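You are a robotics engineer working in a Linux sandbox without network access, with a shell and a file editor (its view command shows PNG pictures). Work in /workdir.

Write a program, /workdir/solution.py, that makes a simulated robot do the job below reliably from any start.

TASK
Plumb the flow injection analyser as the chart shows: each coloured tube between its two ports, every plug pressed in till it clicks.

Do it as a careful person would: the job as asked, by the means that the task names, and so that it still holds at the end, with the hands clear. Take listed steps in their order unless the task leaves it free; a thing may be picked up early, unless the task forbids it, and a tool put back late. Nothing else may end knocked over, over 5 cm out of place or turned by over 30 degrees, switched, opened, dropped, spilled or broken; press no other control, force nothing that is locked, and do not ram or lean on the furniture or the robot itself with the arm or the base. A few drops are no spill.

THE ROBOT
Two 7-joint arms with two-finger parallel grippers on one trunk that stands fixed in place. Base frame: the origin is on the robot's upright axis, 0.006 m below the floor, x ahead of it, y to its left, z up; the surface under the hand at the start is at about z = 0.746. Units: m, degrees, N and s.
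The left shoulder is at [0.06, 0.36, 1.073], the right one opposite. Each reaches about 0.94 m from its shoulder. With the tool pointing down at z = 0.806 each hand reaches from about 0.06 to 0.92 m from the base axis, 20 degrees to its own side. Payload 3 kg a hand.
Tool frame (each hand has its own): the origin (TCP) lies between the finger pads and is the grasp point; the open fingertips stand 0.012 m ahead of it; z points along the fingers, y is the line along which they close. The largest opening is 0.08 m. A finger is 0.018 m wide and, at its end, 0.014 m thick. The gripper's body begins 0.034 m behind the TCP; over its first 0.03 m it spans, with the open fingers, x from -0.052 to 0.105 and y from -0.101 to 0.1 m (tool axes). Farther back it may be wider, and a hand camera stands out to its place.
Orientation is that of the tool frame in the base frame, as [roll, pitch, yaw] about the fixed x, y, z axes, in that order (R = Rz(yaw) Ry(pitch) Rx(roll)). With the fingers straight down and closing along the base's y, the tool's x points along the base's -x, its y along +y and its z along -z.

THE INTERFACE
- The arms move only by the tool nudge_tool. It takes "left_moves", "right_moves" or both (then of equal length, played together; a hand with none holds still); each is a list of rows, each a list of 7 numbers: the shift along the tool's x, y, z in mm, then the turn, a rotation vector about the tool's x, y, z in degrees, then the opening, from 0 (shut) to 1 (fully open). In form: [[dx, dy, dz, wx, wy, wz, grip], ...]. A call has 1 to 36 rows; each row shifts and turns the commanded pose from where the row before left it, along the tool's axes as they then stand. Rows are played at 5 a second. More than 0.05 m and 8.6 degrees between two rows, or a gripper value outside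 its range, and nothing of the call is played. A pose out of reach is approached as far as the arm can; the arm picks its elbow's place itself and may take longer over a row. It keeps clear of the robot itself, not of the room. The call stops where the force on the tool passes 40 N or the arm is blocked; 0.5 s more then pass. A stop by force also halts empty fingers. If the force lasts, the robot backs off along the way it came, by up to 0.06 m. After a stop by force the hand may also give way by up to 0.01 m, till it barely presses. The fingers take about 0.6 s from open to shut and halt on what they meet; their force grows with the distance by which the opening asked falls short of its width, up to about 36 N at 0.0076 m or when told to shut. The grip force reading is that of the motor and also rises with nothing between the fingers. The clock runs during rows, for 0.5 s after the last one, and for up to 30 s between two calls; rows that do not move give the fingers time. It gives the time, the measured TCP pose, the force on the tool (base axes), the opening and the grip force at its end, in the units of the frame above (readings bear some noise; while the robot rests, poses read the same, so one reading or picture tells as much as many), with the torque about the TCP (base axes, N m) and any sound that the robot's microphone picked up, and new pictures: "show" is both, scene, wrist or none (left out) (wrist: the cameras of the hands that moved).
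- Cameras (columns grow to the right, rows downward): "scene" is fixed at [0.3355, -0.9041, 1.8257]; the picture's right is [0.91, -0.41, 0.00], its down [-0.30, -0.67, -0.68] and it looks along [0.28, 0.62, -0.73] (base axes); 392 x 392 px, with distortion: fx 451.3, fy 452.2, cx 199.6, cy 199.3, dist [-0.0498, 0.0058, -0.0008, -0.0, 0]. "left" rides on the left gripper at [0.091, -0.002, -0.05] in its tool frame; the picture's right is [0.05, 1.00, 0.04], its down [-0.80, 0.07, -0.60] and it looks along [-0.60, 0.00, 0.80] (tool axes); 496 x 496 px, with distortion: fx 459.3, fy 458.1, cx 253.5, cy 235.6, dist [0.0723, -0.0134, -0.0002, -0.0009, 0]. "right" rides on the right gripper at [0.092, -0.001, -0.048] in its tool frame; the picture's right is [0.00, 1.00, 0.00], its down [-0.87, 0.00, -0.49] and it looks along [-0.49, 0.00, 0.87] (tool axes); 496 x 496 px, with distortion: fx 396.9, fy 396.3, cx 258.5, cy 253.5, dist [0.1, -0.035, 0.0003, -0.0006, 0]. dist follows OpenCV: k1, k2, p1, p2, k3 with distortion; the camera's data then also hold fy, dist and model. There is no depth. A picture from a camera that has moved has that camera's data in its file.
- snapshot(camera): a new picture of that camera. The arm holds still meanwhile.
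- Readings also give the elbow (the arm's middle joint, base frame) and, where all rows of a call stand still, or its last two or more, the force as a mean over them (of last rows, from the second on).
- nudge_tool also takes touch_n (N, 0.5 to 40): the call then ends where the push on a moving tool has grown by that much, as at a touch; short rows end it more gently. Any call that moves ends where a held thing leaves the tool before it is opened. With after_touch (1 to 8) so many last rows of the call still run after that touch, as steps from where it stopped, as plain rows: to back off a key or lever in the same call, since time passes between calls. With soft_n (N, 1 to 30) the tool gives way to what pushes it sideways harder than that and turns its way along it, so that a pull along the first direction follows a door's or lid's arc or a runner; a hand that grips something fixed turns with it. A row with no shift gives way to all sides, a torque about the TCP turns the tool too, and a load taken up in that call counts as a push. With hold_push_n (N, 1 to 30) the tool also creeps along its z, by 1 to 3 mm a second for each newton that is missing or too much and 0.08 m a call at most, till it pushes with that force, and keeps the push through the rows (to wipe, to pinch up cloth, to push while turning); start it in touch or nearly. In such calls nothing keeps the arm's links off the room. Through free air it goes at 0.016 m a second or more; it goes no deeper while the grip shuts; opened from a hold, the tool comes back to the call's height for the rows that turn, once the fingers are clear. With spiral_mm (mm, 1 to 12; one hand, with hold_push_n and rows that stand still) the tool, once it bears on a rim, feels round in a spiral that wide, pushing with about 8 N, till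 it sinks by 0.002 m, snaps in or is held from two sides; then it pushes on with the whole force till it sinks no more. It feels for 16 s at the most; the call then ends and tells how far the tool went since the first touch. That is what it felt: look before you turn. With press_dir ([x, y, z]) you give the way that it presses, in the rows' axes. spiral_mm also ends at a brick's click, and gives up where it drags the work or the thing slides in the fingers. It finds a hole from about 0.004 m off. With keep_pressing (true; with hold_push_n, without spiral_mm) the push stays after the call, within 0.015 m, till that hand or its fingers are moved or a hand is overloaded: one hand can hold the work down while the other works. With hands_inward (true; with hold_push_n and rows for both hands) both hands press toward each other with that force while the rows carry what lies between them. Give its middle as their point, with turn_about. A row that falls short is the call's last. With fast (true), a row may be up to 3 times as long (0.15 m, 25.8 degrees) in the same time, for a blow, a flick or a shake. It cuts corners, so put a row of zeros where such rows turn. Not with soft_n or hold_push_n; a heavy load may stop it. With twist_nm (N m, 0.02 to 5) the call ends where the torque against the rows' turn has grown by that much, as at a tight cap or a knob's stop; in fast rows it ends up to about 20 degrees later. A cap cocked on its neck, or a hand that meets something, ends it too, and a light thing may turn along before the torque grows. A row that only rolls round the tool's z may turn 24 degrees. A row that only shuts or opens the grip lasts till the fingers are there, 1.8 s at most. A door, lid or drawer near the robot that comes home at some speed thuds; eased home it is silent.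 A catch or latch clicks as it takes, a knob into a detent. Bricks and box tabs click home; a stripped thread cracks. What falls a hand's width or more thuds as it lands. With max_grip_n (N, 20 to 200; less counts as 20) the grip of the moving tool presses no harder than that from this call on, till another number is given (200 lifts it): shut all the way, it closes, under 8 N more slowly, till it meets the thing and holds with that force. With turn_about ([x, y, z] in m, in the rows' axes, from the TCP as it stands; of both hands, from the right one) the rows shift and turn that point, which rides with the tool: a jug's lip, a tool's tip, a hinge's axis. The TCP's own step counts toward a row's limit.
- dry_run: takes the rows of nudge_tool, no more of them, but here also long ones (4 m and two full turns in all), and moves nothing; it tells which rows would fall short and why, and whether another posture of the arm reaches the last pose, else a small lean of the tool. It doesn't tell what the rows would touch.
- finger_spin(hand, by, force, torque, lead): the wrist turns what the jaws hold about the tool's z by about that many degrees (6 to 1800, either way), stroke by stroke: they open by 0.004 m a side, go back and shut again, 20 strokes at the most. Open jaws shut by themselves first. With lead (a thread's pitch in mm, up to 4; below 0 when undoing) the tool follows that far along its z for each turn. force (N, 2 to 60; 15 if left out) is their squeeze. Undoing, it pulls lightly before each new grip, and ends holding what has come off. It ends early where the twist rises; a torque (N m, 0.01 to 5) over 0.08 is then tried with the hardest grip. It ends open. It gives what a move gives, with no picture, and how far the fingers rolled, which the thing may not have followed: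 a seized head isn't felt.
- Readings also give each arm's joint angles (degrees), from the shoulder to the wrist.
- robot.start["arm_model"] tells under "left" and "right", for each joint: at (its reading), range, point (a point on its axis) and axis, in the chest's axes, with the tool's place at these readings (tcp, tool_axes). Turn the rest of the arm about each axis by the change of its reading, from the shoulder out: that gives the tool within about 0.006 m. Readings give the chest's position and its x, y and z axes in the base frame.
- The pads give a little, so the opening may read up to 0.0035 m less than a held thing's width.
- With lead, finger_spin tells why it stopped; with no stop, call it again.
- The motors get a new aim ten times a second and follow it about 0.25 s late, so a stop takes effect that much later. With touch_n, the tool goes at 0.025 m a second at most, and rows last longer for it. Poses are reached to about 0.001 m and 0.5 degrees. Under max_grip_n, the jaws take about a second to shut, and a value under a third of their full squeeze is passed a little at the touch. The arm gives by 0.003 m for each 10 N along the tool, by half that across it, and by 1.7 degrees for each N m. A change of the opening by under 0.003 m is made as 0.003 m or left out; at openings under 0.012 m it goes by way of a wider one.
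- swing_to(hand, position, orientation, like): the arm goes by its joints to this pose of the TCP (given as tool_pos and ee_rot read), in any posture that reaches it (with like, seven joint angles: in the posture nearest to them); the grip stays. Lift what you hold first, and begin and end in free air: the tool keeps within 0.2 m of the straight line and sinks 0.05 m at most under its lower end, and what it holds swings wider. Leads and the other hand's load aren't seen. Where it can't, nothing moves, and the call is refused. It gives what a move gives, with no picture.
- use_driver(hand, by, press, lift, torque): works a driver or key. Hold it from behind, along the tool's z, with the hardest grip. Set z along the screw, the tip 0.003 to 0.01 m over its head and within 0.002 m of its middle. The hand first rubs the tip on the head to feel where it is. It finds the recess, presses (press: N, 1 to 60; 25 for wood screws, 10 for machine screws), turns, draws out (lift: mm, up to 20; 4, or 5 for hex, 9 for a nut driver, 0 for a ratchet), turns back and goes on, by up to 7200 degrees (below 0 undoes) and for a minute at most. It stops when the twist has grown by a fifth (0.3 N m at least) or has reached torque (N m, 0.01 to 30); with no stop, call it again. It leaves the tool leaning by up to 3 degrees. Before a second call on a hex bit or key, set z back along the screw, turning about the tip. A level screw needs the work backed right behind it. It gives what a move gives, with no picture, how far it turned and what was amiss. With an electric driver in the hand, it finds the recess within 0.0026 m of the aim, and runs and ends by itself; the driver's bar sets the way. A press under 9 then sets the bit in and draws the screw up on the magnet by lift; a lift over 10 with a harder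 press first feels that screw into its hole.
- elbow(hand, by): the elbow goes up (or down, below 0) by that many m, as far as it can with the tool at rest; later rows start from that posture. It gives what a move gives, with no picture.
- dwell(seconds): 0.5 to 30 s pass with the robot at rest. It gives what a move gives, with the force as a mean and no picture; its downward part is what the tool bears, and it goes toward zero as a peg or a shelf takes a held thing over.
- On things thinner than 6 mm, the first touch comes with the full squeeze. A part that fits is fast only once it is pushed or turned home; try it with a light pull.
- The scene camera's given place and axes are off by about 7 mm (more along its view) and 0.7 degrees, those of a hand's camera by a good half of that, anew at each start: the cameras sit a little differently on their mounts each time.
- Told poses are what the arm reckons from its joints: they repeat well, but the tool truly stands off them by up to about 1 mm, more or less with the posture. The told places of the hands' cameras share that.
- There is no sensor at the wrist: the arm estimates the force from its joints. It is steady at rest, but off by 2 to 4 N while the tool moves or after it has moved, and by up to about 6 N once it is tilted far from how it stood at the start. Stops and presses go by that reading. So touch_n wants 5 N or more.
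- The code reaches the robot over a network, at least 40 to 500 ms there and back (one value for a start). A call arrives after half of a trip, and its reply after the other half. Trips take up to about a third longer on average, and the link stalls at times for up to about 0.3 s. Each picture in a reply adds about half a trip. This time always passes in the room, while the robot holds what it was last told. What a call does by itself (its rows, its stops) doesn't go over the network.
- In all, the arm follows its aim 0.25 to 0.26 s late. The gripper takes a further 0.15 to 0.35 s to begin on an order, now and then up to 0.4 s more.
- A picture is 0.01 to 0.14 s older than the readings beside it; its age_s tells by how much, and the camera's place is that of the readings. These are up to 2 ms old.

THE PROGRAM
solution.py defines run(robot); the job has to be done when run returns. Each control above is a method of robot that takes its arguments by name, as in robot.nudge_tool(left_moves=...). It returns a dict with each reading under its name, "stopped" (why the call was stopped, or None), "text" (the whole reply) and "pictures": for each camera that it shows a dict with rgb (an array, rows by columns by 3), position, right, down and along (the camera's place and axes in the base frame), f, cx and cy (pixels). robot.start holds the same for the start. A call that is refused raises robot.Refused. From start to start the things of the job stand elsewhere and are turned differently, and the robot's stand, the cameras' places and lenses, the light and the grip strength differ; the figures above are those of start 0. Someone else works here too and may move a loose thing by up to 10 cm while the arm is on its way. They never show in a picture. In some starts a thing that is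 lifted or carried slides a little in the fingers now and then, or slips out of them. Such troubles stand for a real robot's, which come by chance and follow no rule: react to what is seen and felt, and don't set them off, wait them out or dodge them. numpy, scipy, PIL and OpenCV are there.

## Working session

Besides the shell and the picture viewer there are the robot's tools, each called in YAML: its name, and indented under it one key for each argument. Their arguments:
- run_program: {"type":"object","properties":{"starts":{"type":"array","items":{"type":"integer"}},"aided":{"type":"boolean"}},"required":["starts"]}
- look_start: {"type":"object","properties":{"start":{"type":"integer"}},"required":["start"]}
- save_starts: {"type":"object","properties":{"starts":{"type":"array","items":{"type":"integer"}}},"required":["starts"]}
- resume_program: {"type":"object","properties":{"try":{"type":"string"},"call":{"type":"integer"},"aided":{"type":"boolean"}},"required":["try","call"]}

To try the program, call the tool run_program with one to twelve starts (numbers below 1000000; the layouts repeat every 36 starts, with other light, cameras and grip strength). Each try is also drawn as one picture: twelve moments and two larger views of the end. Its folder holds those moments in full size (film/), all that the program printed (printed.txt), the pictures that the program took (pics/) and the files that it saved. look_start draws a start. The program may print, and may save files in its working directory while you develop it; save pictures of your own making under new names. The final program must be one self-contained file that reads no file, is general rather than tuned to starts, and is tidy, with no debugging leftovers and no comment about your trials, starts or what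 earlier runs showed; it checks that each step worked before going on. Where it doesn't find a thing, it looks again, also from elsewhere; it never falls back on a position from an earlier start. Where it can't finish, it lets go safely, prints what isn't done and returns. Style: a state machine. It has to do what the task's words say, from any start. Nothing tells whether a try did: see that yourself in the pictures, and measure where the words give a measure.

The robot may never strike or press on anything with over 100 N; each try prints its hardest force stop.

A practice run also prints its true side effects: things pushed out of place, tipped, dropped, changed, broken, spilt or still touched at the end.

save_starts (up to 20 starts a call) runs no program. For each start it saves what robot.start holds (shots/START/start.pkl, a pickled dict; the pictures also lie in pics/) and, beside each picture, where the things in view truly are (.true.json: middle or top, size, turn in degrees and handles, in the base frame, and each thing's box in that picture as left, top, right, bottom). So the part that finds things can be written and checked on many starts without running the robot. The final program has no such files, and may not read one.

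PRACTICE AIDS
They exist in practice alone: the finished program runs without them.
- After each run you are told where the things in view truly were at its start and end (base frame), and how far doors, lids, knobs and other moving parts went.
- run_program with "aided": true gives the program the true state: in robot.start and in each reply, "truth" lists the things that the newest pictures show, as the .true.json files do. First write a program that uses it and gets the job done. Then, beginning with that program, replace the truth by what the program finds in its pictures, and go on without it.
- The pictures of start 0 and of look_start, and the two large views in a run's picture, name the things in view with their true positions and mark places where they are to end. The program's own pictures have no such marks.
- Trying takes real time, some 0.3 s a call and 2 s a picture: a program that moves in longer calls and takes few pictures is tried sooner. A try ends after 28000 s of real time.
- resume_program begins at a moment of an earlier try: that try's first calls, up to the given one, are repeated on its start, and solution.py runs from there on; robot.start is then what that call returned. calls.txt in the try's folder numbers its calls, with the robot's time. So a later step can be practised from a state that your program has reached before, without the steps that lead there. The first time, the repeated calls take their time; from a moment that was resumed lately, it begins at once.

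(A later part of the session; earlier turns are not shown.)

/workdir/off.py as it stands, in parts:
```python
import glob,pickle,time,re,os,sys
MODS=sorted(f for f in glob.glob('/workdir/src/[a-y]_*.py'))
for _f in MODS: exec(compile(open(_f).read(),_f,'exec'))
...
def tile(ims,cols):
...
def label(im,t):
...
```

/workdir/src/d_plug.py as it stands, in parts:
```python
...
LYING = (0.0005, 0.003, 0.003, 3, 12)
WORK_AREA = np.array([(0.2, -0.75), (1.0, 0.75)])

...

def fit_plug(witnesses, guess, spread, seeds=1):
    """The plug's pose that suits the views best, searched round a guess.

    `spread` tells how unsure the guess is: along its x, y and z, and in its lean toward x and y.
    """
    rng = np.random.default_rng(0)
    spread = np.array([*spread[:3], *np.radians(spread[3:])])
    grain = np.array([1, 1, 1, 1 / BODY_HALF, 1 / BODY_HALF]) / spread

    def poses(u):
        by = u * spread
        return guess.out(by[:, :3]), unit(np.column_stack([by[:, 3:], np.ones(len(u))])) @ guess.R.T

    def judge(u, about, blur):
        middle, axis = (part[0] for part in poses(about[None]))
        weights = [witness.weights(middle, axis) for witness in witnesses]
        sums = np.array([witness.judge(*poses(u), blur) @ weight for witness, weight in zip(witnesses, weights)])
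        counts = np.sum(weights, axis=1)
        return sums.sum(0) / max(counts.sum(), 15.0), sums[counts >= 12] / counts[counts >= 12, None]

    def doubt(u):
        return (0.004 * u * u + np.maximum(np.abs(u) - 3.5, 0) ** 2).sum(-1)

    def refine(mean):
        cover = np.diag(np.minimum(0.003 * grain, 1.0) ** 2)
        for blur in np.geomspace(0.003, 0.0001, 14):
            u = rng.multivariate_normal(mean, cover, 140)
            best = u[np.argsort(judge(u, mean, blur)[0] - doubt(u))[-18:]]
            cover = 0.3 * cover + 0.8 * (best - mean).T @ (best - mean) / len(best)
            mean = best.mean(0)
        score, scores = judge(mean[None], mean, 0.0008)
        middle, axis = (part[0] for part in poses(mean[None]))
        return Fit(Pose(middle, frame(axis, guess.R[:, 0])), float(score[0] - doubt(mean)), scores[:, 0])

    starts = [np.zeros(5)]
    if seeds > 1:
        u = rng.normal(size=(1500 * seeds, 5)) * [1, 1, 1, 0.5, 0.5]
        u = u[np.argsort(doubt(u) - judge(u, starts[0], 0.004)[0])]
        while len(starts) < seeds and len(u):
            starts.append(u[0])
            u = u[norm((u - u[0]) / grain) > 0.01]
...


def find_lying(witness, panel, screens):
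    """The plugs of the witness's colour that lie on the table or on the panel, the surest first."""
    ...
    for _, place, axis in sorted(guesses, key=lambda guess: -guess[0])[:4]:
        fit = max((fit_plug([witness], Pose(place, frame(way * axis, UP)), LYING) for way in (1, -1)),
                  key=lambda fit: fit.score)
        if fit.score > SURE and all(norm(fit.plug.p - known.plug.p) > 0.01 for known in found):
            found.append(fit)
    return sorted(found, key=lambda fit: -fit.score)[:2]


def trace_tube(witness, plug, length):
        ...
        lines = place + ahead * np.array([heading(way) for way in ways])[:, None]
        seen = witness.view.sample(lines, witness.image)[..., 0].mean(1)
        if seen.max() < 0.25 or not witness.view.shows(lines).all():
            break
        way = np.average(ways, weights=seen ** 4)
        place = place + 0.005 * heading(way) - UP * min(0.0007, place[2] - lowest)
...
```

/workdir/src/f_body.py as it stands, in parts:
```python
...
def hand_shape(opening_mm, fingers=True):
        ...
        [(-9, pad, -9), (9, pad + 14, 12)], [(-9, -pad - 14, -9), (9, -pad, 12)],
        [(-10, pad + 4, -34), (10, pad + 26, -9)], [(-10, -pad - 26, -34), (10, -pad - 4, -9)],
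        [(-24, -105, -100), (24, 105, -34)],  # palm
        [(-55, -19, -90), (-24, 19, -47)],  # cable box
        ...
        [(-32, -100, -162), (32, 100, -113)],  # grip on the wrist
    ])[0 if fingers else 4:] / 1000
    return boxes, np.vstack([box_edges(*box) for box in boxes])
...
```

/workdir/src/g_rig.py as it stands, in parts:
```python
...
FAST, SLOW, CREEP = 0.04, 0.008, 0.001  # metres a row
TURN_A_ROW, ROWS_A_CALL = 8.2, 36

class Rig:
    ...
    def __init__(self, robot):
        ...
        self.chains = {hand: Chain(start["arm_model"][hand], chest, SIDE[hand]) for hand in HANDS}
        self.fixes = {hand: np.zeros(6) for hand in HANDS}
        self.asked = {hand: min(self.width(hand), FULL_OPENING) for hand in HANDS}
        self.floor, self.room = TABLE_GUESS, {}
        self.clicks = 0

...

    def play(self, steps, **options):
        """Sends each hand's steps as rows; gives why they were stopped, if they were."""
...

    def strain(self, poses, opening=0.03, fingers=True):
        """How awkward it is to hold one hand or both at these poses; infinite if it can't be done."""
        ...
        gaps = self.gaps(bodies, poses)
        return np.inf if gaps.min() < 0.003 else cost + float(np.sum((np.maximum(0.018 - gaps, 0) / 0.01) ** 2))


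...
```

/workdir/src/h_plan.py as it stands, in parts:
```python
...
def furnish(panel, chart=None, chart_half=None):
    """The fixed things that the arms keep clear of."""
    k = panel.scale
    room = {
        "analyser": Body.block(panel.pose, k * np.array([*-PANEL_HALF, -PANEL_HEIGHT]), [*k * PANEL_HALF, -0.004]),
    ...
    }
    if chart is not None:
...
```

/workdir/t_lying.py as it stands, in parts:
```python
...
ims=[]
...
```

View /workdir/v/a.png

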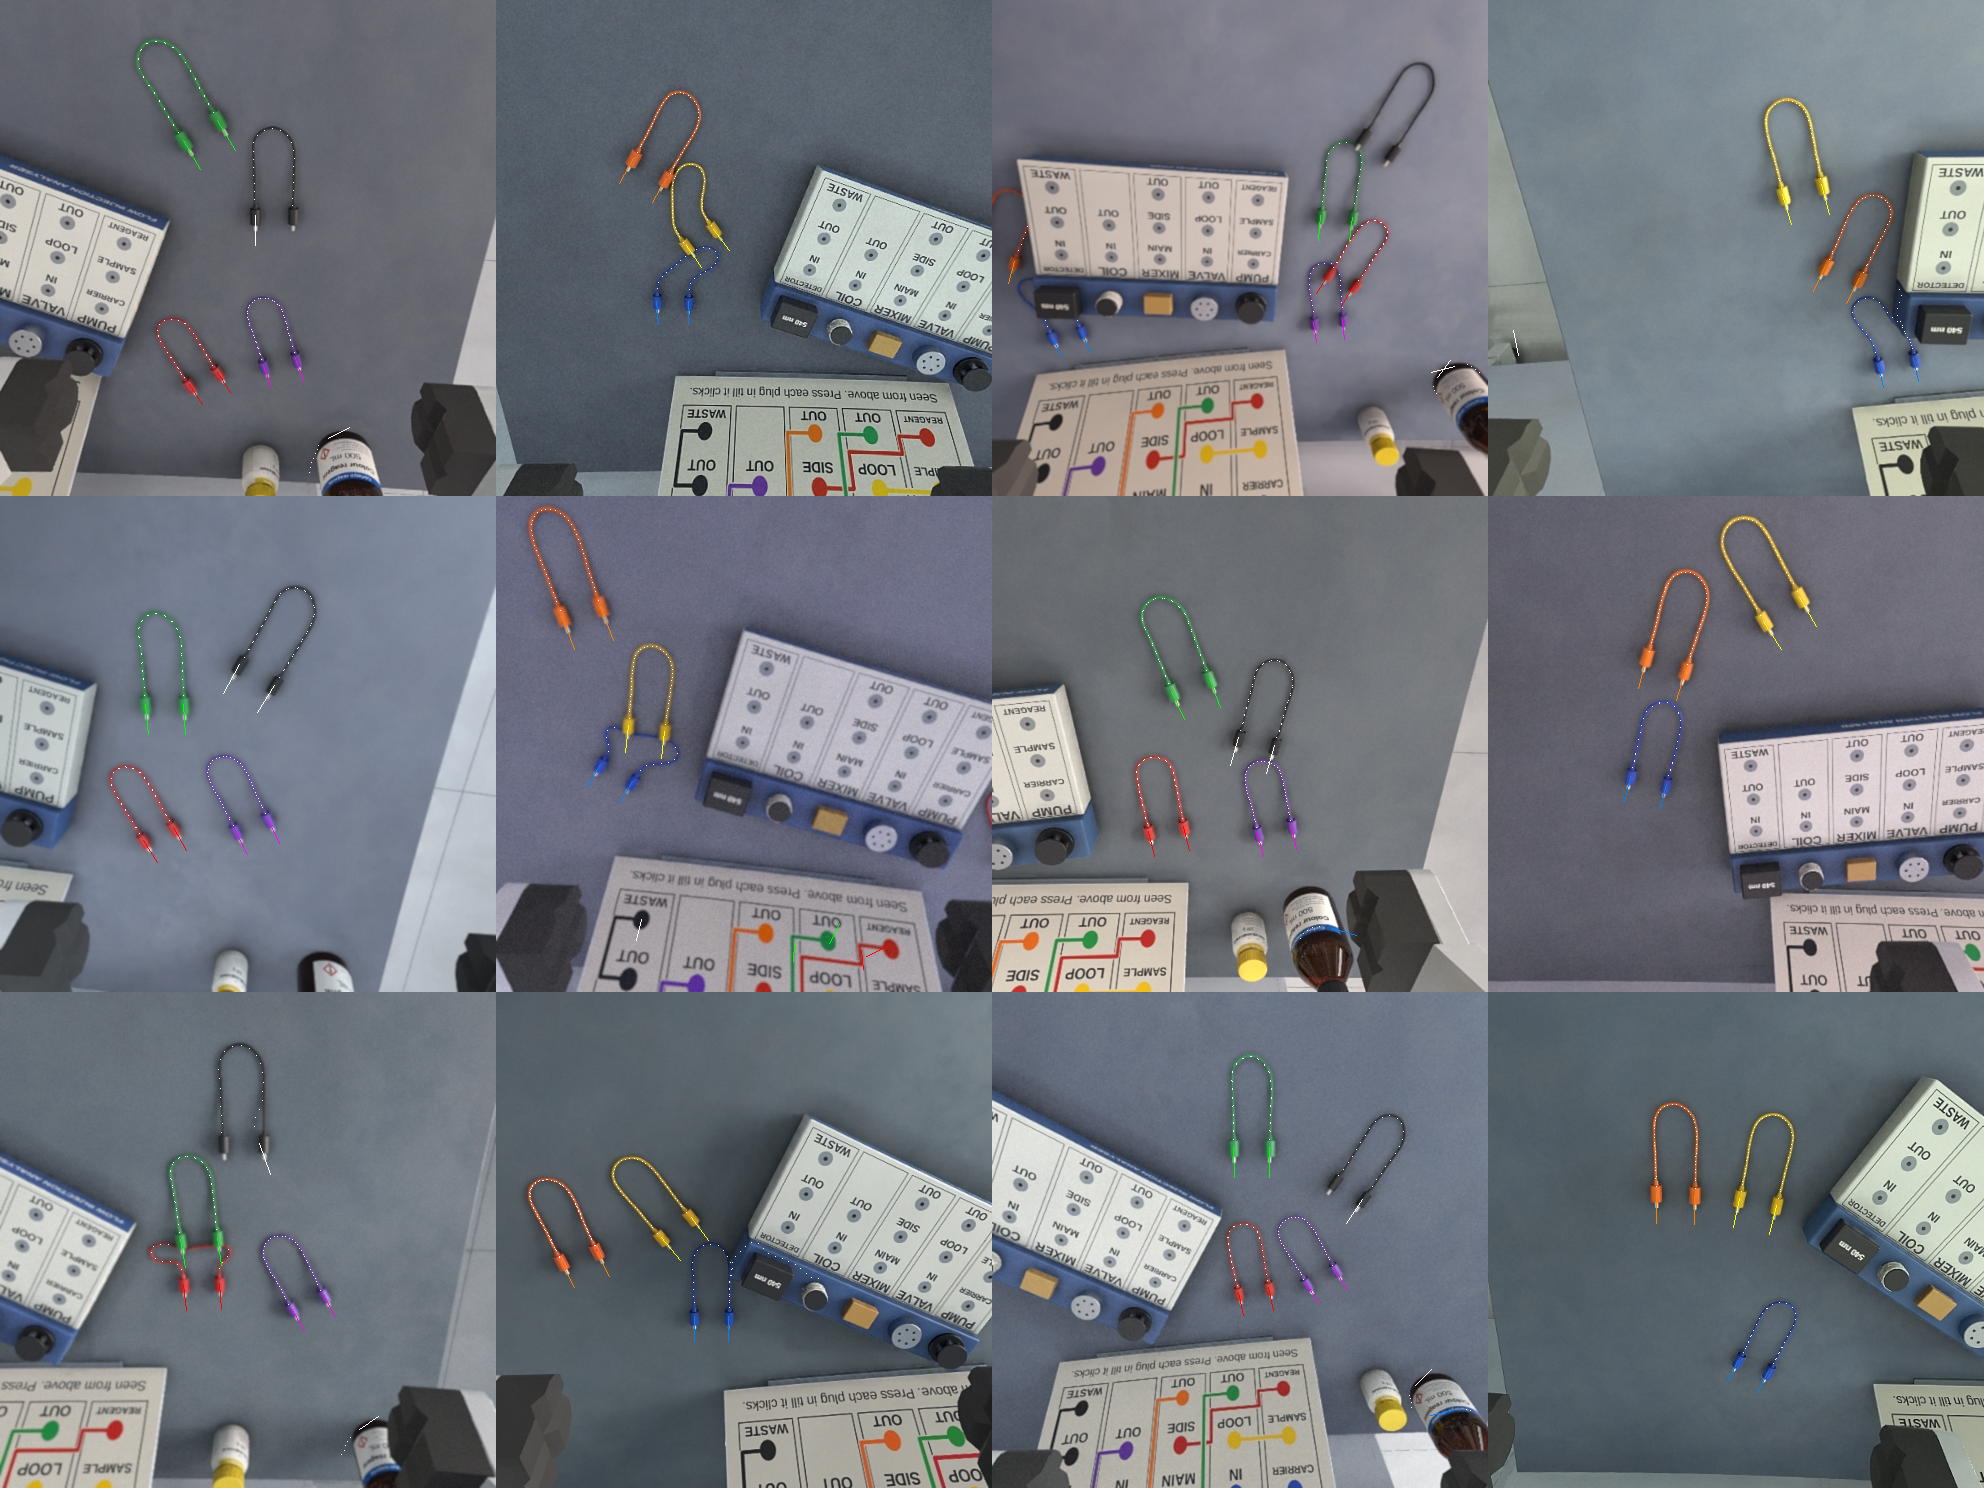

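```bash
cd /workdir; python - <<'E'
s=open('src/f_body.py').read()
s=s.replace('''        [(-10, pad + 4, -34), (10, pad + 26, -9)], [(-10, -pad - 26, -34), (10, -pad - 4, -9)],
''','''        [(-10, pad + 4, -19), (10, pad + 21, -9)], [(-10, -pad - 21, -19), (10, -pad - 4, -9)],
        [(-10, pad + 4, -34), (10, pad + 26, -19)], [(-10, -pad - 26, -34), (10, -pad - 4, -19)],
''').replace('0 if fingers else 4','0 if fingers else 6')
open('src/f_body.py','w').write(s)
s=open('src/g_rig.py').read()
s=s.replace('''        return np.inf if gaps.min() < 0.003 else cost + float(np.sum((np.maximum(0.018 - gaps, 0) / 0.01) ** 2))
''','''        if gaps.min() < 0.003:
            return np.inf
        gaps[0] -= 0.008 * (len(poses) == 2)
        return cost + float(np.sum((np.maximum(0.011 - gaps, 0) / 0.008) ** 2))
''').replace('opening=0.03, fingers','opening=AJAR, fingers').replace('TURN_A_ROW, ROWS','SHUT, AJAR, WIDE = 0.0, 0.021, 0.03  # openings round a plug\nTURN_A_ROW, ROWS',1)
open('src/g_rig.py','w').write(s)
s=open('src/h_plan.py').read()
a=s.index('    k = panel.scale\n    room'); b=s.index('    if chart is not None')
s=s[:a]+'''    parts = {
        "housing": [(-0.085, -0.18, -0.046), (0.085, 0.18, -0.004)],
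        "bar": [(0.085, -0.18, -0.046), (0.145, 0.18, 0.009)],
        "modules": [(0.095, -0.17, 0.0), (0.14, 0.165, 0.036)],
        "pump": [(0.096, 0.12, 0.0), (0.137, 0.161, 0.044)],
    }
    room = {name: Body.block(panel.pose, *panel.scale * np.array(box)) for name, box in parts.items()}
    room["back"] = Body(Pose(UP * panel.table, np.eye(3)), [((BACK_LIMIT, -1, 0), (2, 1, 0.2))])
'''+s[b:]
open('src/h_plan.py','w').write(s)

s=open('src/d_plug.py').read()
s=s.replace('(1.0, 0.75)','(0.97, 0.75)')
s=s.replace('''        if fit.score > SURE and all(norm(fit.plug.p - known.plug.p) > 0.01 for known in found):
            found.append(fit)
''','''        tube = len(trace_tube(witness, fit.plug, 0.1))
        if fit.score > SURE and tube > 1 and all(norm(fit.plug.p - known.plug.p) > 0.01 for known in found):
            found.append(fit._replace(score=fit.score + 0.015 * tube))
''').replace('[:4]:\n        fit = max','[:5]:\n        fit = max')
s=s.replace('''        seen = witness.view.sample(lines, witness.image)[..., 0].mean(1)
        if seen.max() < 0.25 or not witness.view.shows(lines).all():
''','''        seen = witness.view.sample(lines, witness.image)[..., 0].mean(1)
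        seen -= seen.min()
        if seen.max() < 0.15 or not witness.view.shows(lines).all():
''')
# sixth parameter: slack between the two arms
a=s.index('def fit_plug'); b=s.index('def find_lying')
s=s[:a]+'''def fit_plug(witnesses, guess, spread, seeds=1):
    """The plug's pose that suits the views best, searched round a guess.

    `spread` tells how unsure the guess is: along its x, y and z, and in its lean toward x and y.
    Where the views disagree a little, as the arms do, the first one is trusted.
    """
    rng = np.random.default_rng(0)
    spread = np.array([*spread[:3], *np.radians(spread[3:]), 0.0007])
    grain = np.array([1, 1, 1, 1 / BODY_HALF, 1 / BODY_HALF, 1]) / spread
    sights = [guess.p - witness.view.eye.p for witness in witnesses]
    slacks = unit(np.cross(sights[0], sights))

    def poses(u):
        by = np.atleast_2d(u) * spread
        return guess.out(by[:, :3]), unit(np.column_stack([by[:, 3:5], np.ones(len(by))])) @ guess.R.T, by[:, 5:]

    def judge(u, about, blur):
        (middle,), (axis,), _ = poses(about)
        middles, axes, loose = poses(u)
        weights = [witness.weights(middle, axis) for witness in witnesses]
        sums = np.array([witness.judge(middles + loose * slack, axes, blur) @ weight
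                         for witness, slack, weight in zip(witnesses, slacks, weights)])
        counts = np.sum(weights, axis=1)
        doubt = (0.004 * u * u + np.maximum(np.abs(u) - 3.5, 0) ** 2).sum(-1)
        return sums.sum(0) / max(counts.sum(), 15.0) - doubt, sums / np.maximum(counts, 10.0)[:, None]

    def refine(mean):
        cover = np.diag(np.minimum(0.003 * grain, 1.0) ** 2)
        for blur in np.geomspace(0.003, 0.0001, 16):
            u = rng.multivariate_normal(mean, cover, 160)
            best = u[np.argsort(judge(u, mean, blur)[0])[-20:]]
            cover = 0.3 * cover + 0.8 * (best - mean).T @ (best - mean) / len(best)
            mean = best.mean(0)
        (score,), scores = judge(mean, mean, 0.0008)
        (middle,), (axis,), _ = poses(mean)
        return Fit(Pose(middle, frame(axis, guess.R[:, 0])), float(score), scores[:, 0])

    starts = [np.zeros(6)]
    if seeds > 1:
        u = rng.normal(size=(1500 * seeds, 6)) * [1, 1, 1, 0.6, 0.6, 0]
        u = u[np.argsort(-judge(u, starts[0], 0.004)[0])]
        while len(starts) < seeds and len(u):
            starts.append(u[0])
            u = u[norm((u - u[0]) / grain) > 0.01]
    return max(map(refine, starts), key=lambda fit: fit.score)


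'''+s[b:]
open('src/d_plug.py','w').write(s)

s=open('src/g_rig.py').read()
s=s.replace('''        self.fixes = {hand: np.zeros(6) for hand in HANDS}
''','''        self.fixes = {hand: np.zeros(6) for hand in HANDS}
        self.mounts = {hand: self.pose(hand).inverse().then(View(start["pictures"][hand], hand, np.zeros(6)).eye)
                       for hand in HANDS}
''')
s=s.replace('''    def play(self''','''    def aimed(self, hand, target, yaw, lean, distance):
        """The tool's pose from which its camera looks at the target, leaning this far from plumb."""
        mount = self.mounts[hand]
        R = fingers_down(yaw, lean - angle_between(mount.R[:, 2], UP))
        return Pose(np.asarray(target) - R @ (mount.p + distance * mount.R[:, 2]), R)

    def play(self''',1)
open('src/g_rig.py','w').write(s)
E
cat > src/i_job.py <<'E'
# ---------------------------------------------------------------- the job

IN_FINGERS = (0.002, 0.0006, 0.002, 7, 1.5)
SLID_IN_FINGERS = (0.004, 0.001, 0.005, 30, 2.5)
HANGING = (0.022, 0.022, 0.014, 14, 14)
NEARBY = (0.003, 0.003, 0.003, 8, 8)
SETBACKS_A_TUBE, ROUNDS = 7, 3


class Job:
    """The state machine. Each state is a method that gives the next one."""

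    def __init__(self, robot):
        self.rig = Rig(robot)
        self.panel = self.planner = None
        self.palettes, self.links, self.lying = {}, {}, {}
        self.queue, self.done = [], set()
        self.colour, self.plans, self.plan = None, {}, None
        self.holds, self.seated = {}, []
        self.setbacks = 0

    def run(self):
        state = self.survey
        while state is not None:
            state = self.step(state)

    def step(self, state):
        try:
            return state()
        except Setback as setback:
            print(f"{self.colour or 'start'}, {state.__name__}: {setback}")
            self.setbacks += 1
            return self.take_stock

    # ------------------------------------------------------------ helpers

    def cruise(self):
        """A height at which a hanging tube passes over everything."""
        return self.rig.floor + 0.37

    def rest(self, hand):
        return Pose(np.array([0.5, 0.36 * SIDE[hand], self.cruise()]), fingers_down(-40 * SIDE[hand]))

    def witness(self, view, colour=None):
        return Witness(view, self.palettes[view.hand], colour or self.colour, self.panel.scale)

    def held_plug(self, hand):
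        return self.rig.pose(hand).then(self.holds[hand].grip.inverse())

    def grips_plug(self, hand):
        return -0.0035 < self.rig.width(hand) - 2 * BODY_RADIUS * self.panel.scale < 0.003

    def measure_grip(self, hand, views):
        """Finds the plug in this hand's fingers anew; gives how far its tip was off."""
        guess, witnesses = self.held_plug(hand), [self.witness(view) for view in views]
        fit = fit_plug(witnesses, guess, IN_FINGERS)
        if fit.score < 0.6:
            fit = max(fit, fit_plug(witnesses, guess, SLID_IN_FINGERS, 4), key=lambda fit: fit.score)
        if fit.score < 0.3 or not self.grips_plug(hand):
            raise Setback("the plug doesn't show in the fingers")
        self.holds[hand] = self.holds[hand]._replace(grip=fit.plug.inverse().then(self.rig.pose(hand)))
        return norm(fit.plug.backed(-0.02).p - guess.backed(-0.02).p)

    def close_on(self, hand, hold):
        self.rig.jaws(hand, SHUT)
        if hold.kind != "tube" and not self.grips_plug(hand):
            raise Setback(f"the jaws closed to {1000 * self.rig.width(hand):.1f} mm")
        self.holds[hand] = hold

    def let_go(self, hand, opening):
        self.holds.pop(hand, None)
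        self.rig.jaws(hand, opening)

    def view_of(self, hand, target, yaw, lean, distance):
        """Takes the camera to look at a target, as near to this way as is easy; the other hand rests."""
        rig, other = self.rig, OTHER[hand]
        options = [(abs(off) / 60 + abs(more) / 20, rig.aimed(hand, target, yaw + off, lean + more, distance))
                   for off in (0, -25, 25, -50, 50, -90, 90, -135, 135, 180) for more in (0, -15, 15)]
        pose = cheapest(options, lambda pose: rig.strain({hand: pose, other: self.rest(other)}))[1]
        if pose is None:
            raise Setback("no place to look from")
        rig.asked[hand] = FULL_OPENING
        rig.travel({hand: pose, other: self.rest(other)}, rig.floor + 0.2)
        return rig.look(hand)

    def overviews(self, x, y, lean, distance):
        """Both cameras look at their own side of the table."""
        rig = self.rig
        rig.asked = dict.fromkeys(HANDS, FULL_OPENING)
        rig.travel({hand: rig.aimed(hand, [x, y * SIDE[hand], rig.floor], 0, lean, distance) for hand in HANDS})
        return [rig.look(hand) for hand in HANDS]

    def lying_plugs(self, witness):
        screens = [thing for name, thing in self.rig.room.items() if name != "back"]
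        return find_lying(witness, self.panel, screens)

    def note_lying(self, views, colours):
        for colour in colours:
            found = max((self.lying_plugs(self.witness(view, colour)) for view in views),
                        key=lambda fits: sum(fit.score for fit in fits))
            if found:
                near = [fit.plug.backed(0.02).p for fit in found if norm(fit.plug.p - found[0].plug.p) < 0.25]
                self.lying[colour] = np.mean(near, axis=0)

    # ------------------------------------------------------------ looking round

    def survey(self):
        """Finds the analyser and sets the cameras right on its ports."""
        rig = self.rig
        views = self.overviews(0.66, 0.27 - 0.03 * self.setbacks, 20, 0.6)
        panel = find_panel(views, rig.floor + PANEL_HEIGHT)
        if panel is None:
            views.append(self.view_of(HANDS[self.setbacks % 2], [0.66, 0.0, rig.floor], 0, 20, 0.55))
            panel = find_panel(views[-1:], rig.floor + PANEL_HEIGHT) or find_panel(views, rig.floor + PANEL_HEIGHT)
        if panel is None:
            raise Setback("the analyser doesn't show")
        for hand in HANDS:
            for yaw, lean, distance in ((0, 15, 0.36), (-85, 40, 0.3), (-165, 15, 0.3)):
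                views.append(self.view_of(hand, panel.pose.p, yaw * SIDE[hand], lean, distance))
        for _ in range(2):
            panel, fixes, miss = calibrate(views, panel)
        if miss > 0.5:
            raise Setback("the views of the ports disagree")
        for view in views:
            view.correct(fixes[view.hand])
        rig.fixes, rig.floor, rig.room = fixes, panel.table, furnish(panel)
        self.panel, self.planner = panel, Planner(rig, panel)
        self.palettes = {hand: Palette([view for view in views if view.hand == hand], panel) for hand in HANDS}
        return functools.update_wrapper(functools.partial(self.study_chart, views[:2]), self.study_chart)

    def study_chart(self, overviews=()):
        """Reads which ports each tube joins."""
        for hand, aside in itertools.product(HANDS[::-1], (0.0, -0.13, 0.13)):
            target = [0.97, self.panel.pose.p[1] + aside, self.panel.table + 0.13]
            view = self.view_of(hand, target, -12 * SIDE[hand], 45, 0.62)
            chart = read_chart(view, self.palettes[hand], self.panel)
            if chart is not None:
                break
        else:
            raise Setback("the chart can't be read")
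        self.links, self.rig.room = chart[0], furnish(self.panel, *chart[1:])
        order = sorted(self.links, key=lambda colour: np.dot(np.sum(self.links[colour], axis=0), [1, 0.1]))
        self.queue = order * ROUNDS
        if overviews:
            self.note_lying(overviews, order)
        return self.next_tube

    def search(self):
        """Looks all over the table for the tube."""
        self.lying.pop(self.colour, None)
        for place in ((0.66, 0.27, 20, 0.6), (0.48, 0.2, 5, 0.5), (0.6, 0.48, 15, 0.55), (0.8, 0.19, 15, 0.5)):
            self.note_lying(self.overviews(*place), [self.colour])
            if self.colour in self.lying:
                return self.pick
        self.setbacks += 3
        raise Setback("the tube doesn't show anywhere")

    # ------------------------------------------------------------ choosing the next step

    def next_tube(self):
        self.queue = [colour for colour in self.queue if colour not in self.done]
        if not self.queue:
            return self.finish
        self.colour, self.seated, self.setbacks, self.plan = self.queue.pop(0), [], 0, None
        self.plans = {hand: self.planner.link(hand, self.links[self.colour]) for hand in HANDS}
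        if all(plan.seats is None for plan in self.plans.values()):
            print(f"{self.colour}: its ports are out of reach")
            return self.next_tube
        return self.choose

    def can_offer(self, hand, hold, plan):
        """Whether this hold lets the plan's fitter take the plug from behind."""
        seat = plan.seats[len(self.seated)]
        return hand == plan.helper and hold.kind == "front" and 3 < slant_of(hold.grip) - seat.slant < 45

    def best_plan(self, hand, hold):
        """The plan with the least cost, counting how often the tube would have to change hands."""
        def cost(plan):
            if plan.seats is None or self.can_offer(hand, hold, plan):
                return plan.cost
            return plan.cost + (1.5 if hand == plan.fitter else 3.0)

        plan = min(self.plans.values(), key=cost)
        return plan._replace(cost=cost(plan))

    def choose(self):
        """The next step, from what is seated and what the hands hold."""
        if len(self.seated) == 2:
            self.done.add(self.colour)
            return self.next_tube
        if not self.holds:
            return self.unplug if self.seated else self.pick if self.colour in self.lying else self.search
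        hand, hold = next(iter(self.holds.items()))
        if self.plan is None:
            self.plan = self.best_plan(hand, hold)
        ready = hand == self.plan.fitter and hold.kind == "rear"
        if len(self.holds) == 2:
            return self.insert if ready else self.change_hands
        if self.can_offer(hand, hold, self.plan):
            return self.hand_over
        if self.seated:
            return self.insert if ready else self.put_down
        return self.catch

    def take_stock(self):
        """After a setback: feels what the hands still hold and draws the empty ones back."""
        return self.finish

    # ------------------------------------------------------------ taking a tube up

    def grasps(self, witness, plugs):
        """Ways to take the lying tube, each as (cost, (what is gripped, hold))."""
        scale = self.panel.scale
        for plug in plugs:
            plug = Pose(plug.p, frame(plug.R[:, 2], UP))
            for slant, skew in itertools.product((10, 5, 0), (0, -15, 15)):
                hold = Hold("front", front_grip(slant, scale), 0.205)
                yield (10 - slant) / 15 + abs(skew) / 25, (plug.turned(EX, skew), hold)
            for slant, way in itertools.product((0, -15), (0, 180)):
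                grip = Pose(np.zeros(3), turn(EX, way)).then(cross_grip(0.0, slant))
                yield 0.8 + abs(slant) / 30 + way / 360, (plug, Hold("body", grip, 0.205))
            for count, place in list(enumerate(trace_tube(witness, plug, 0.07)))[3::2]:
                for slant, way in itertools.product((0, -15, -30), (0, 180)):
                    grip = Pose(np.zeros(3), turn(EX, way)).then(cross_grip(0.0, slant, 0.01))
                    yield 2.0 + abs(slant) / 30 + way / 360, (place, Hold("tube", grip, 0.205 - 0.005 * count))

    def landing(self, place, hold):
        """The tool's pose for a grasp, with the fingertips just on what the thing lies on."""
        tool = place.then(hold.grip)
        ground = self.panel.table if hold.kind == "tube" else place.p[2] - BODY_RADIUS * self.panel.scale
        lowest = tool.out([[-0.009, 0, FINGERTIP], [0.009, 0, FINGERTIP]])[:, 2].min()
        return tool.backed((lowest - ground) / tool.R[2, 2])

    def pick(self):
        """Takes the tube off the table, by the front of a plug if that can be done."""
        rig, place = self.rig, self.lying.pop(self.colour)
        hand = "left" if place[1] > 0 else "right"
        outward = bearing(place - rig.chains[hand].points[0])
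        far = self.witness(self.view_of(hand, place, outward - 100 * SIDE[hand], 18, 0.32))
        plugs = [fit.plug for fit in self.lying_plugs(far)]
        if not plugs:
            raise Setback("the tube isn't where it lay")
        clutter = np.max([self.witness(far.view, colour).image[..., 0] for colour in COLOURS], axis=0)
        soles = np.array([[(x, y * way, FINGERTIP) for x in range(-9, 10, 3) for y in range(9, 29, 3)]
                          for way in (-1, 1)]) * [0.001, 0.001, 1]

        def strain(option):
            tool = self.landing(*option)
            return 12 * far.view.sample(tool.out(soles), clutter).mean() + rig.strain({hand: tool}, 0.025)

        options = [(cost + self.best_plan(hand, grasp[1]).cost, grasp) for cost, grasp in self.grasps(far, plugs)]
        grasp = cheapest(options, strain)[1]
        if grasp is None:
            raise Setback("the tube can't be reached")
        place, hold = grasp
        rig.asked[hand] = 0.025
        rig.travel({hand: self.landing(place, hold).shifted(0.045 * UP)}, rig.floor + 0.19)
        near = self.witness(rig.look(hand))
        plug = min(plugs, key=lambda plug: norm(plug.p - place.p))
        if hold.kind == "tube":
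            across = place.out(np.outer(np.linspace(-0.005, 0.005, 11), EY))
            there = near.view.sample(across[None], near.image)[..., 0].max() > 0.4
        else:
            fit = fit_plug([near, far], plug, (0.0015, 0.002, 0.002, 6, 6))
            there = fit.scores[0] > SURE
            place = fit.plug.then(plug.inverse().then(place))
        self.lying[self.colour] = plug.backed(0.02).p
        if not there:
            raise Setback("the tube has been moved")
        tool = self.landing(place, hold)
        rig.move(hand, tool.shifted(0.004 * UP))
        if rig.shift(hand, tool.p - 0.003 * UP - rig.pose(hand).p, CREEP, touch_n=6):
            rig.shift(hand, 0.0003 * UP, CREEP)
        if hold.kind != "tube":
            hold = hold._replace(grip=Pose(place.into(rig.pose(hand).p) * [1, 0, 1], hold.grip.R))
        self.close_on(hand, hold)
        self.plan = None
        rig.move(hand, tool.shifted(0.02 * UP))
        over = np.mean([plug.p for plug in plugs], axis=0) - 0.04 * heading(outward)
        rig.go(*([{hand: Pose(over - back * heading(outward), tool.R).at_height(rig.floor + 0.25)}]
                 for back in (0.0, 0.04, 0.08)), pace=0.03)
        return self.choose

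    # ------------------------------------------------------------ from hand to hand

    def catch(self):
        """The free hand takes the hanging plug by its front."""
        rig = self.rig
        (holder, hold), = self.holds.items()
        catcher, side = OTHER[holder], SIDE[holder]
        toward_camera = hold.kind != "rear" and hold.grip.R[2, 0] < 0
        R = fingers_down(50 * side, -20) if toward_camera else fingers_down(-90 * side, -5)
        top = Pose(self.planner.clearing + 0.09 * UP, R)
        guess = Pose(top.out([0.04 if toward_camera else -0.03, 0, 0]) - hold.hang * UP, fingers_down(0))
        slant = SPREAD_APART + (max(self.plan.seats[int(hold.kind == "rear")].slant, 0)
                                if catcher == self.plan.helper else 0)
        grip = front_grip(slant, self.panel.scale)

        def tool_at(plug, yaw):
            lean = plug.R[:, 2] - 0.5 * heading(yaw + 90) * (plug.R[:, 2] @ heading(yaw + 90))
            return Pose(plug.p, frame(lean, -heading(yaw))).then(grip)

        def approach(plug):
            options = [(abs(off) / 30, side * (50 + off)) for off in (0, -15, 15, -30, 30)]
            yaw = cheapest(options, lambda yaw: rig.strain({holder: top, catcher: tool_at(plug, yaw)}))[1]
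            if yaw is None:
                raise Setback("the hanging plug can't be reached")
            return yaw

        rig.asked[catcher] = 0.04
        rig.travel({holder: top, catcher: tool_at(guess, approach(guess)).backed(0.11)}, self.cruise() - 0.08)
        rig.call("dwell", seconds=1.0)
        plug, spread, seeds = guess, HANGING, 8
        for _ in range(5):
            fit = fit_plug([self.witness(rig.look(hand)) for hand in (catcher, holder)], plug, spread, seeds)
            if fit.score < SURE and spread is HANGING:
                raise Setback("no plug hangs from the hand")
            if fit.score < SURE:
                spread, seeds = HANGING, 8
                continue
            still = spread is NEARBY and norm(fit.plug.p - plug.p) < 0.003
            if spread is HANGING:
                yaw = approach(fit.plug)
            plug, spread, seeds = fit.plug, NEARBY, 2
            if still:
                break
            rig.move(catcher, tool_at(plug, yaw).backed(0.04), pace=0.02)
        else:
            raise Setback("the hanging plug doesn't come to rest")
        rig.move(catcher, tool_at(plug, yaw))
        self.close_on(catcher, Hold("front", grip, 0.205))
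        return self.choose

    def side_by_side(self, holder, wanted):
        """Legs that bring the hand that caught the lower plug round to a pose beside the holder."""
        rig, catcher = self.rig, OTHER[holder]
        low = self.planner.clearing - 0.11 * UP + 0.05 * SIDE[holder] * EY
        goals = {hand: pose.shifted(low - wanted[holder].p) for hand, pose in wanted.items()}
        if rig.pose(catcher).p[2] > rig.pose(holder).p[2] - 0.08:
            return [goals]
        halfway = {hand: rig.chains[hand].between(rig.pose(hand), pose, 0.5) for hand, pose in goals.items()}
        aside = 0.12 * unit((wanted[catcher].p - wanted[holder].p) * [1, 1, 0]) - 0.06 * UP
        halfway[catcher] = Pose(halfway[holder].p + aside, halfway[catcher].R)
        return [halfway, goals]

    def change_hands(self):
        """The hand that caught the lower plug lifts it, and the first hand lets its end down."""
        rig = self.rig
        holder, catcher = self.holds
        side = SIDE[holder]
        wanted = {holder: Pose(np.zeros(3), rig.pose(holder).R),
                  catcher: Pose(np.array([0.0, -0.12 * side, 0.06]), fingers_down(75 * side, 60))}
        rig.go(self.side_by_side(holder, wanted))
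        self.let_go(holder, 0.04)
        rig.go([{holder: rig.pose(holder).shifted([0, 0.09 * side, 0.07]),
                 catcher: rig.pose(catcher).at_height(self.cruise())}], pace=0.02)
        return self.choose

    def hand_over(self):
        """The helper offers its plug, and the fitter takes it from behind."""
        rig, plan = self.rig, self.plan
        fitter, helper = plan.fitter, plan.helper
        slant = plan.seats[len(self.seated)].slant
        meeting = self.planner.meeting(fitter, self.holds[helper].grip, slant, *self.seated)[1]
        if meeting is None:
            raise Setback("the hands can't meet")
        plug, offering = meeting
        grip = rear_grip(slant)
        rig.asked[fitter] = WIDE
        if self.seated:
            rig.travel({fitter: plug.then(grip).backed(0.13)})
            rig.go([{fitter: plug.then(grip).backed(0.06), helper: offering}], pace=0.02)
        else:
            rig.travel({fitter: plug.then(grip).backed(0.06), helper: offering}, self.cruise())
        self.measure_grip(helper, [rig.look(fitter), rig.look(helper)])
        held = self.held_plug(helper)
        plug = Pose(held.p, frame(held.R[:, 2], plug.R[:, 0]))
        tool = plug.then(grip)
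        rig.go([{fitter: tool.backed(0.03)}, {fitter: tool}], pace=SLOW)
        self.close_on(fitter, Hold("rear", grip, 0.18))
        self.let_go(helper, WIDE)
        rig.move(helper, rig.pose(helper).backed(0.03).shifted(0.03 * plug.R[:, 2]), pace=0.015)
        return self.choose

    # ------------------------------------------------------------ at the ports

    def over_port(self, seat, height):
        """The fitter's pose that holds its plug upright with the tip this high over the port."""
        lift = (height + TIP_LENGTH * self.panel.scale) * UP
        return self.planner.seated(seat.port, seat.yaw).shifted(lift).then(self.holds[self.plan.fitter].grip)

    def bring_first(self, seat):
        rig, plan = self.rig, self.plan
        meeting = self.planner.meeting(plan.fitter, self.holds[plan.helper].grip, plan.seats[1].slant, seat)[1]
        if meeting is None:
            raise Setback("the helper has no place to wait")
        low = {plan.fitter: self.over_port(seat, 0.012), plan.helper: meeting[1]}
        high = {hand: pose.shifted(0.12 * UP) for hand, pose in low.items()}
        rig.go([*self.side_by_side(plan.fitter, low), high])
        rig.go([low], pace=0.015)

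    def bring_second(self, seat):
        rig, plan = self.rig, self.plan
        port, low = self.panel.port(seat.port), self.over_port(seat, 0.012)
        span = norm(port - self.panel.port(self.seated[0].port))
        high = low.at_height(port[2] + np.clip(np.sqrt(max(TETHER ** 2 - span ** 2, 0)), 0.07, 0.135))
        options = [(abs(off + 20) / 40 + abs(lean - 58) / 20 + (distance - 0.24) * 15,
                    rig.aimed(plan.helper, port + 0.03 * UP, SIDE[plan.fitter] * (90 + off), lean, distance))
                   for off in (-40, -20, 0, 20) for lean in (48, 58, 66) for distance in (0.24, 0.28, 0.33)]
        watching = cheapest(options, lambda pose: max(rig.strain({plan.fitter: tool, plan.helper: pose})
                                                      for tool in (low, high)))[1]
        if watching is None:
            raise Setback("the helper has no place to watch from")
        aside = watching.shifted([0, -0.08 * SIDE[plan.fitter], 0.03])
        rig.go([{plan.fitter: high, plan.helper: aside}], [{plan.helper: aside}, {plan.fitter: high}],
               [{plan.helper: aside.shifted([0, -0.1 * SIDE[plan.fitter], 0])}, {plan.fitter: high}], pace=0.03)
        rig.go([{plan.fitter: low, plan.helper: watching}], pace=0.015)

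    def line_up(self, seat):
        """Both cameras see the plug and the ports together; the plug is set upright over its port."""
        rig, plan = self.rig, self.plan
        ports = sorted(PORTS, key=lambda port: norm(self.panel.port(port) - self.panel.port(seat.port)))
        views = [rig.look(plan.fitter), rig.look(plan.helper)]
        shifts = [anchor(view, self.panel, ports) for view in views]
        self.measure_grip(plan.fitter, views)
        return shifts

    def press(self, seat):
        """Feeds the tip into the bore and presses till it clicks."""
        rig, hand = self.rig, self.plan.fitter
        home = self.over_port(seat, -TIP_LENGTH * self.panel.scale)
        rig.move(hand, self.over_port(seat, 0.003), pace=0.004)
        rig.move(hand, self.over_port(seat, 0.0015))
        clicks = rig.clicks
        rig.shift(hand, self.over_port(seat, -0.005).p - rig.pose(hand).p, CREEP, touch_n=6)
        deeper = rig.pose(hand).p[2]
        for _ in range(9):
            if rig.clicks > clicks or rig.force(hand)[2] > 30:
                break
            by = (home.p - rig.pose(hand).p) * [1, 1, 0] - 0.003 * UP
            rig.shift(hand, by, 0.002)
            deeper -= 0.003
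        rig.shift(hand, (rig.pose(hand).p[2] - deeper) * UP, 0.004)
        return rig.clicks > clicks

    def insert(self):
        """The fitter brings its plug over the port, presses it home and lets go."""
        rig, fitter = self.rig, self.plan.fitter
        seat = self.plan.seats[len(self.seated)]
        if self.seated:
            self.bring_second(seat)
        else:
            self.bring_first(seat)
        self.line_up(seat)
        if not self.press(seat):
            raise Setback("the plug didn't click")
        self.seated.append(seat)
        self.let_go(fitter, AJAR)
        rig.move(fitter, rig.pose(fitter).shifted(0.13 * UP), pace=0.02)
        return self.choose

    def unplug(self):
        return self.finish

    def put_down(self):
        return self.finish

    def finish(self):
        missing = [colour for colour in COLOURS if colour not in self.done]
        print("not done: " + ", ".join(missing) if missing else "all tubes are plumbed")


def run(robot):
    Job(robot).run()
E
cat > src/z_debug.py <<'E'


# ======== DEBUG ========
import pickle, time, io, os, traceback, builtins, base64, zlib
np.set_printoptions(precision=4, suppress=True, linewidth=220)
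T0 = time.time()
D = dict(calls=0, pics=0, truth=None, job=None, fits=[], steps=0)
def log(*a):
    with open('log.txt', 'a') as f: builtins.print(*a, file=f)
def print(*a):
    builtins.print(*[str(x)[:150] for x in a]); log('!!', *a)
class _P(pickle.Pickler):
    def persistent_id(self, o):
        if isinstance(o, type) and o in (Pose, Panel, Palette, Body, Hold, Seat, Plan, Chain, Fit, View, Witness, Rig, Planner): return o.__name__
        if o is D.get('robot'): return '_robot'
class _U(pickle.Unpickler):
    def persistent_load(self, n): return D['robot'] if n == '_robot' else globals()[n]
def dump(o, f):
    with open(f, 'wb') as h: _P(h, 4).dump(o)
_call = Rig.call
def call(self, control, **kw):
    r = _call(self, control, **kw); D['calls'] += 1; l = self.reply
    extra = [x[:260] for x in l['text'].split('\n') if not x.startswith(('left_', 'right_', 'chest', 'time')) and 'joints allow' not in x]
    hs = [h for h in HANDS if h + '_moves' in kw or kw.get('hand') == h]
    log(f"#{D['calls']} t={l['time']} [{time.time()-T0:.0f}s] {control} {max([len(kw.get(h+'_moves',[])) for h in HANDS])}", {k: v for k, v in kw.items() if 'moves' not in k} or '', extra or '')
    for h in hs:
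        p = self.pose(h); q = self.chains[h].reach(p)
        log(f"     {h[0]} {p.p} yaw {self.chains[h].yaw(p):.0f} tilt {angle_between(p.R[:,2],-UP):.1f} F{l[h+'_ft_force']} w {l[h+'_width']} g {l[h+'_grasp_force']} q{np.round(l[h+'_joint angles']).astype(int).tolist()} dq {None if q is None else int(np.abs(np.degrees(q)-l[h+'_joint angles']).max())}")
    return r
Rig.call = call
def look(self, hand):
    r = self.robot.snapshot(camera=hand); D['calls'] += 1; D['pics'] += 1
    v = View(r["pictures"][hand], hand, self.fixes[hand], [self.body(each) for each in HANDS]); v.n = D['calls']
    v.state = {k: x for k, x in self.reply.items() if k not in ('pictures', 'arm_model', 'truth', 'text')}; v.truth = r.get('truth')
    b = v.bodies; v.bodies = [Body(x.pose, x.boxes) for x in b]; dump(v, f"v{v.n:04d}.pkl"); v.bodies = b
    log(f"#{D['calls']} look {hand}")
    return v
Rig.look = look
_fit = fit_plug
def fit_plug(ws, guess, spread, seeds=1):
    r = _fit(ws, guess, spread, seeds)
    if spread is not LYING:
        c = D['job'].colour; tr = [t for w in ws for t in (w.view.truth or []) if t['name'].startswith(f'{c} l')]
        t = min(tr, key=lambda t: norm(t['centre'] - r.plug.p), default=None)
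        log(f"     fit{len(D['fits'])} v{[w.view.n for w in ws]} {r.score:.2f} {r.scores.round(2)} d={(1000*guess.into(r.plug.p)).round(1)} lean={np.degrees(r.plug.R[:,2]@guess.R[:,:2]).round(1)} at {r.plug.p} tilt {angle_between(r.plug.R[:,2],-UP):.1f}",
            '' if t is None else f"TRUE err {(1000*(r.plug.backed(-.0015).p-t['centre'])).round(1)} tilt {t.get('tilt')}")
        D['fits'].append(dict(views=[(w.view.n, w.view.eye) for w in ws], guess=guess, spread=spread, seeds=seeds, fit=r, colour=c, state=D['state']))
    return r
_anchor = anchor
def anchor(*a):
    r = _anchor(*a); log('     anchor', None if r is None else (1000 * r).round(2)); return r
_step = Job.step
def step(self, state):
    D['job'] = self; n = D['state'] = state.__name__
    if n not in ('choose',):
        log(f"== {self.colour} {n} after call {D['calls']} t={self.rig.reply['time']} holds { {h:(x.kind,(1000*x.grip.p).round(1).tolist(),round(slant_of(x.grip))) for h,x in self.holds.items()} } plan {self.plan and (round(self.plan.cost,1),self.plan.fitter,[(s.port,round(s.yaw),s.slant) for s in self.plan.seats])}")
        rep = self.rig.reply; self.rig.reply = None
        dump((self.__dict__, n), f"s{D['calls']:04d}.pkl"); self.rig.reply = rep
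        dump(D['fits'], 'fits.pkl')
    if STOP(self, n): return None
    return _step(self, state)
Job.step = step
def run(robot):
    D['robot'] = robot
    try:
        if RESUME:
            job = Job.__new__(Job); d, n = _U(io.BytesIO(zlib.decompress(base64.b64decode(RESUME[1])))).load()
            job.__dict__.update(d); job.rig.reply = robot.start; D['calls'] = RESUME[0]; D['job'] = job; D['state'] = 'x'
            state = EXPERIMENT(job) if EXPERIMENT else getattr(job, n)
            while state is not None: state = job.step(state)
        else:
            Job(robot).run()
    except Exception:
        builtins.print(traceback.format_exc()[-900:]); log(traceback.format_exc())
    dump(D['fits'], 'fits.pkl')
    log('END', time.time() - T0)
STOP = lambda job, n: False
RESUME = EXPERIMENT = None
E
cat > build.py <<'E'
# usage: build.py [final] [resume RUN CALL] [extra.py ...]
import sys,glob,base64,zlib
a=sys.argv[1:]
s=''.join(open(f).read() for f in sorted(glob.glob('src/[a-y]_*.py')))
if 'final' not in a:
    s+=open('src/z_debug.py').read()
    if 'resume' in a:
        i=a.index('resume');n=int(a[i+2])
        s+=f"RESUME = ({n}, {base64.b64encode(zlib.compress(open(f'{a[i+1]}/s{n:04d}.pkl','rb').read()))!r})\n"
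    for f in a:
        if f.endswith('.py'): s+=open(f).read()
        elif '=' in f: s+=f+'\n'
compile(s,'solution.py','exec'); open('solution.py','w').write(s); print(len(s.splitlines()),'lines')
E
cat >> off.py <<'E'
class _U(pickle.Unpickler):
    def persistent_load(self,n): return None if n=='_robot' else globals()[n]
def U(f): return _U(open(f,'rb')).load()
def state_of(run): return U(sorted(glob.glob(run+'/s[0-9]*.pkl'))[-1])[0]
def witnesses(run,rec,st):
    ws=[]
    for n,eye in rec['views']:
        v=U(f'{run}/v{n:04d}.pkl'); v.eye=eye; ws.append(Witness(v,st['palettes'][v.hand],rec['colour'],st['panel'].scale))
    return ws
E
cat > see.py <<'E'
# see.py fits RUN [from to] | see.py views RUN n n n
from off import *
run=glob.glob('runs/'+sys.argv[2])[0]
if sys.argv[1]=='fits':
    F=U(run+'/fits.pkl');st=state_of(run);ims=[]
    sel=sys.argv[3:]
    for i,r in enumerate(F):
        if sel and not(str(i) in sel or r['colour'] in sel or r['state'] in sel or f"{r['colour']}:{r['state']}" in sel): continue
        for w,sc in zip(witnesses(run,r,st),r['fit'].scores):
            ims.append(label(draw(w,r['fit'].plug,240),f"{i} {r['state']} v{w.view.n}{w.view.hand[0]} {sc:.2f}"))
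    save(tile(ims,min(len(ims),8 if len(ims)>18 else 6)))
else:
    ns=sys.argv[3:]; fs=[f'{run}/v{int(n):04d}.pkl' for n in ns] or sorted(glob.glob(run+'/v*.pkl'))
    sz=496 if len(fs)<=3 else 400 if len(fs)<=8 else 300
    save(tile([label(cv2.resize(U(f).rgb,(sz,sz),interpolation=cv2.INTER_AREA),f[-8:-4]+U(f).hand[0]) for f in fs],min(len(fs),4 if len(fs)<=8 else 6)))
E
python build.py "STOP=lambda j,n: len(j.done)>=1"; python t_plan.py 0 22; python t_lying.py | cut -c1-330 | sed -E 's/\[[0-9, ]*\]//g'
```

```text
1549 lines
0 [  0.6716  -0.0359   0.7914 -19.2014]
   b   0.6 10: -75/  0 00:-109/  0 |   3.4 10: 105/  0 00:-139/-14 0.7s
   y   0.0 11: -90/  0 01:-109/  0 |   1.7 01:  90/  8 11:  71/  0 0.2s
   r   0.0 21: -90/  0 02: -90/  0 |   0.0 02:  90/  0 21:  90/  0 0.1s
   g   0.1 12: -90/  0 20: 141/  0 |   0.0 12:  90/  0 20: 126/  0 0.1s
   o   1.4 22: -90/  0 30: 126/ -8 |   0.0 22:  90/  0 30: 126/  0 0.1s
   p   2.6 31: -90/  0 40: 121/ -8 |   0.1 31:  90/  0 40: 106/  0 0.3s
   k   0.0 41: -90/  0 42: -19/  0 |   0.0 41:  90/  0 42: -19/  0 0.1s
22 [ 0.7536 -0.0222  0.7756  3.6996]
   b   3.3 10: -75/  8 00: -86/  0 |   inf                         0.3s
   y   0.0 11: -90/  0 01: -86/  0 |   5.9 11:  75/  8 01:-131/-14 0.8s
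   r   1.7 02: -90/  0 21: 128/  0 |   1.3 21:  90/  0 02: -67/  0 0.5s
   g   3.2 12: -90/  0 20: 149/-14 |   2.8 12:  90/  0 20: 164/-14 0.7s
   o   inf                         |   1.4 22:  90/  0 30: 149/ -8 0.1s
   p   inf                         |   0.7 31:  90/  0 40: 129/  0 0.3s
   k   inf                         |   0.0 42:  90/  0 41:-176/  0 0.1s
0 0.98 red:1.16,1.16 gre:1.12,1.11 pur:1.15,1.13 bla:0.91,0.87 ora:1.08,0.99 yel:1.05,1.01 blu:1.10,1.09 4.1s
1 0.97 red:1.10,1.10 ora:0.93 gre:1.05,1.01 blu:0.90 pur:1.07,0.98 bla:0.98,0.95 ora:1.12,1.09 yel:1.03,1.00 blu:1.15,0.98 5.2s
2 0.95 red:1.14,1.08 gre:1.10,1.09 pur:1.08,1.07 bla:1.00,0.98 ora:1.03,1.00 yel:0.98,0.97 blu:0.98,0.95 4.8s
3 0.93 red:1.14,1.10 gre:1.08,1.08 pur:1.14,1.13 bla:1.00,1.00 ora:1.01,1.00 yel:1.03,1.00 blu:1.15,1.15 4.5s
5 0.93 red:0.98,0.84 gre:1.06,1.05 pur:0.98,0.97 bla:0.77 red:0.87,0.84 ora:1.12,1.08 yel:1.01,0.97 blu:1.13,0.95 4.6s
6 0.96 red:1.13,1.09 gre:1.11,1.08 pur:1.11,1.10 bla:1.01,0.97 ora:1.04,0.99 yel:0.99,0.97 blu:1.19,1.19 4.2s
7 0.96 red:1.08,1.07 gre:1.08,1.08 pur:1.13,1.07 bla:0.91,0.88 ora:0.93,0.93 yel:0.99,0.97 blu:0.94,0.92 4.1s
9 0.94 red:1.11,1.07 gre:1.09,1.08 pur:1.09,1.02 bla:0.94,0.93 ora:1.00,1.00 yel:0.99,0.97 blu:1.14,1.14 4.7s
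15 0.92 red:1.13,1.12 gre:1.18,1.17 pur:1.14,1.14 bla:0.99,0.98 ora:1.10,1.08 yel:1.09,1.04 blu:1.18,1.18 4.2s
16 0.94 red:1.15,1.15 gre:1.18,1.16 blu:1.04 pur:1.21,1.19 bla:0.95,0.94 ora:1.06,1.05 yel:1.02,1.01 blu:1.15,1.13 4.5s
20 0.96 red:1.16,1.15 gre:1.13,1.13 pur:1.15,1.14 bla:1.00,0.97 red:1.13 ora:1.05,0.93 yel:1.02,0.99 gre:0.64 blu:1.15,1.14 4.9s
22 0.97 red:1.10,1.07 gre:1.06,1.04 pur:1.12,1.08 ora:1.07,1.04 yel:1.00,0.94 blu:1.01,0.99 4.0s
```

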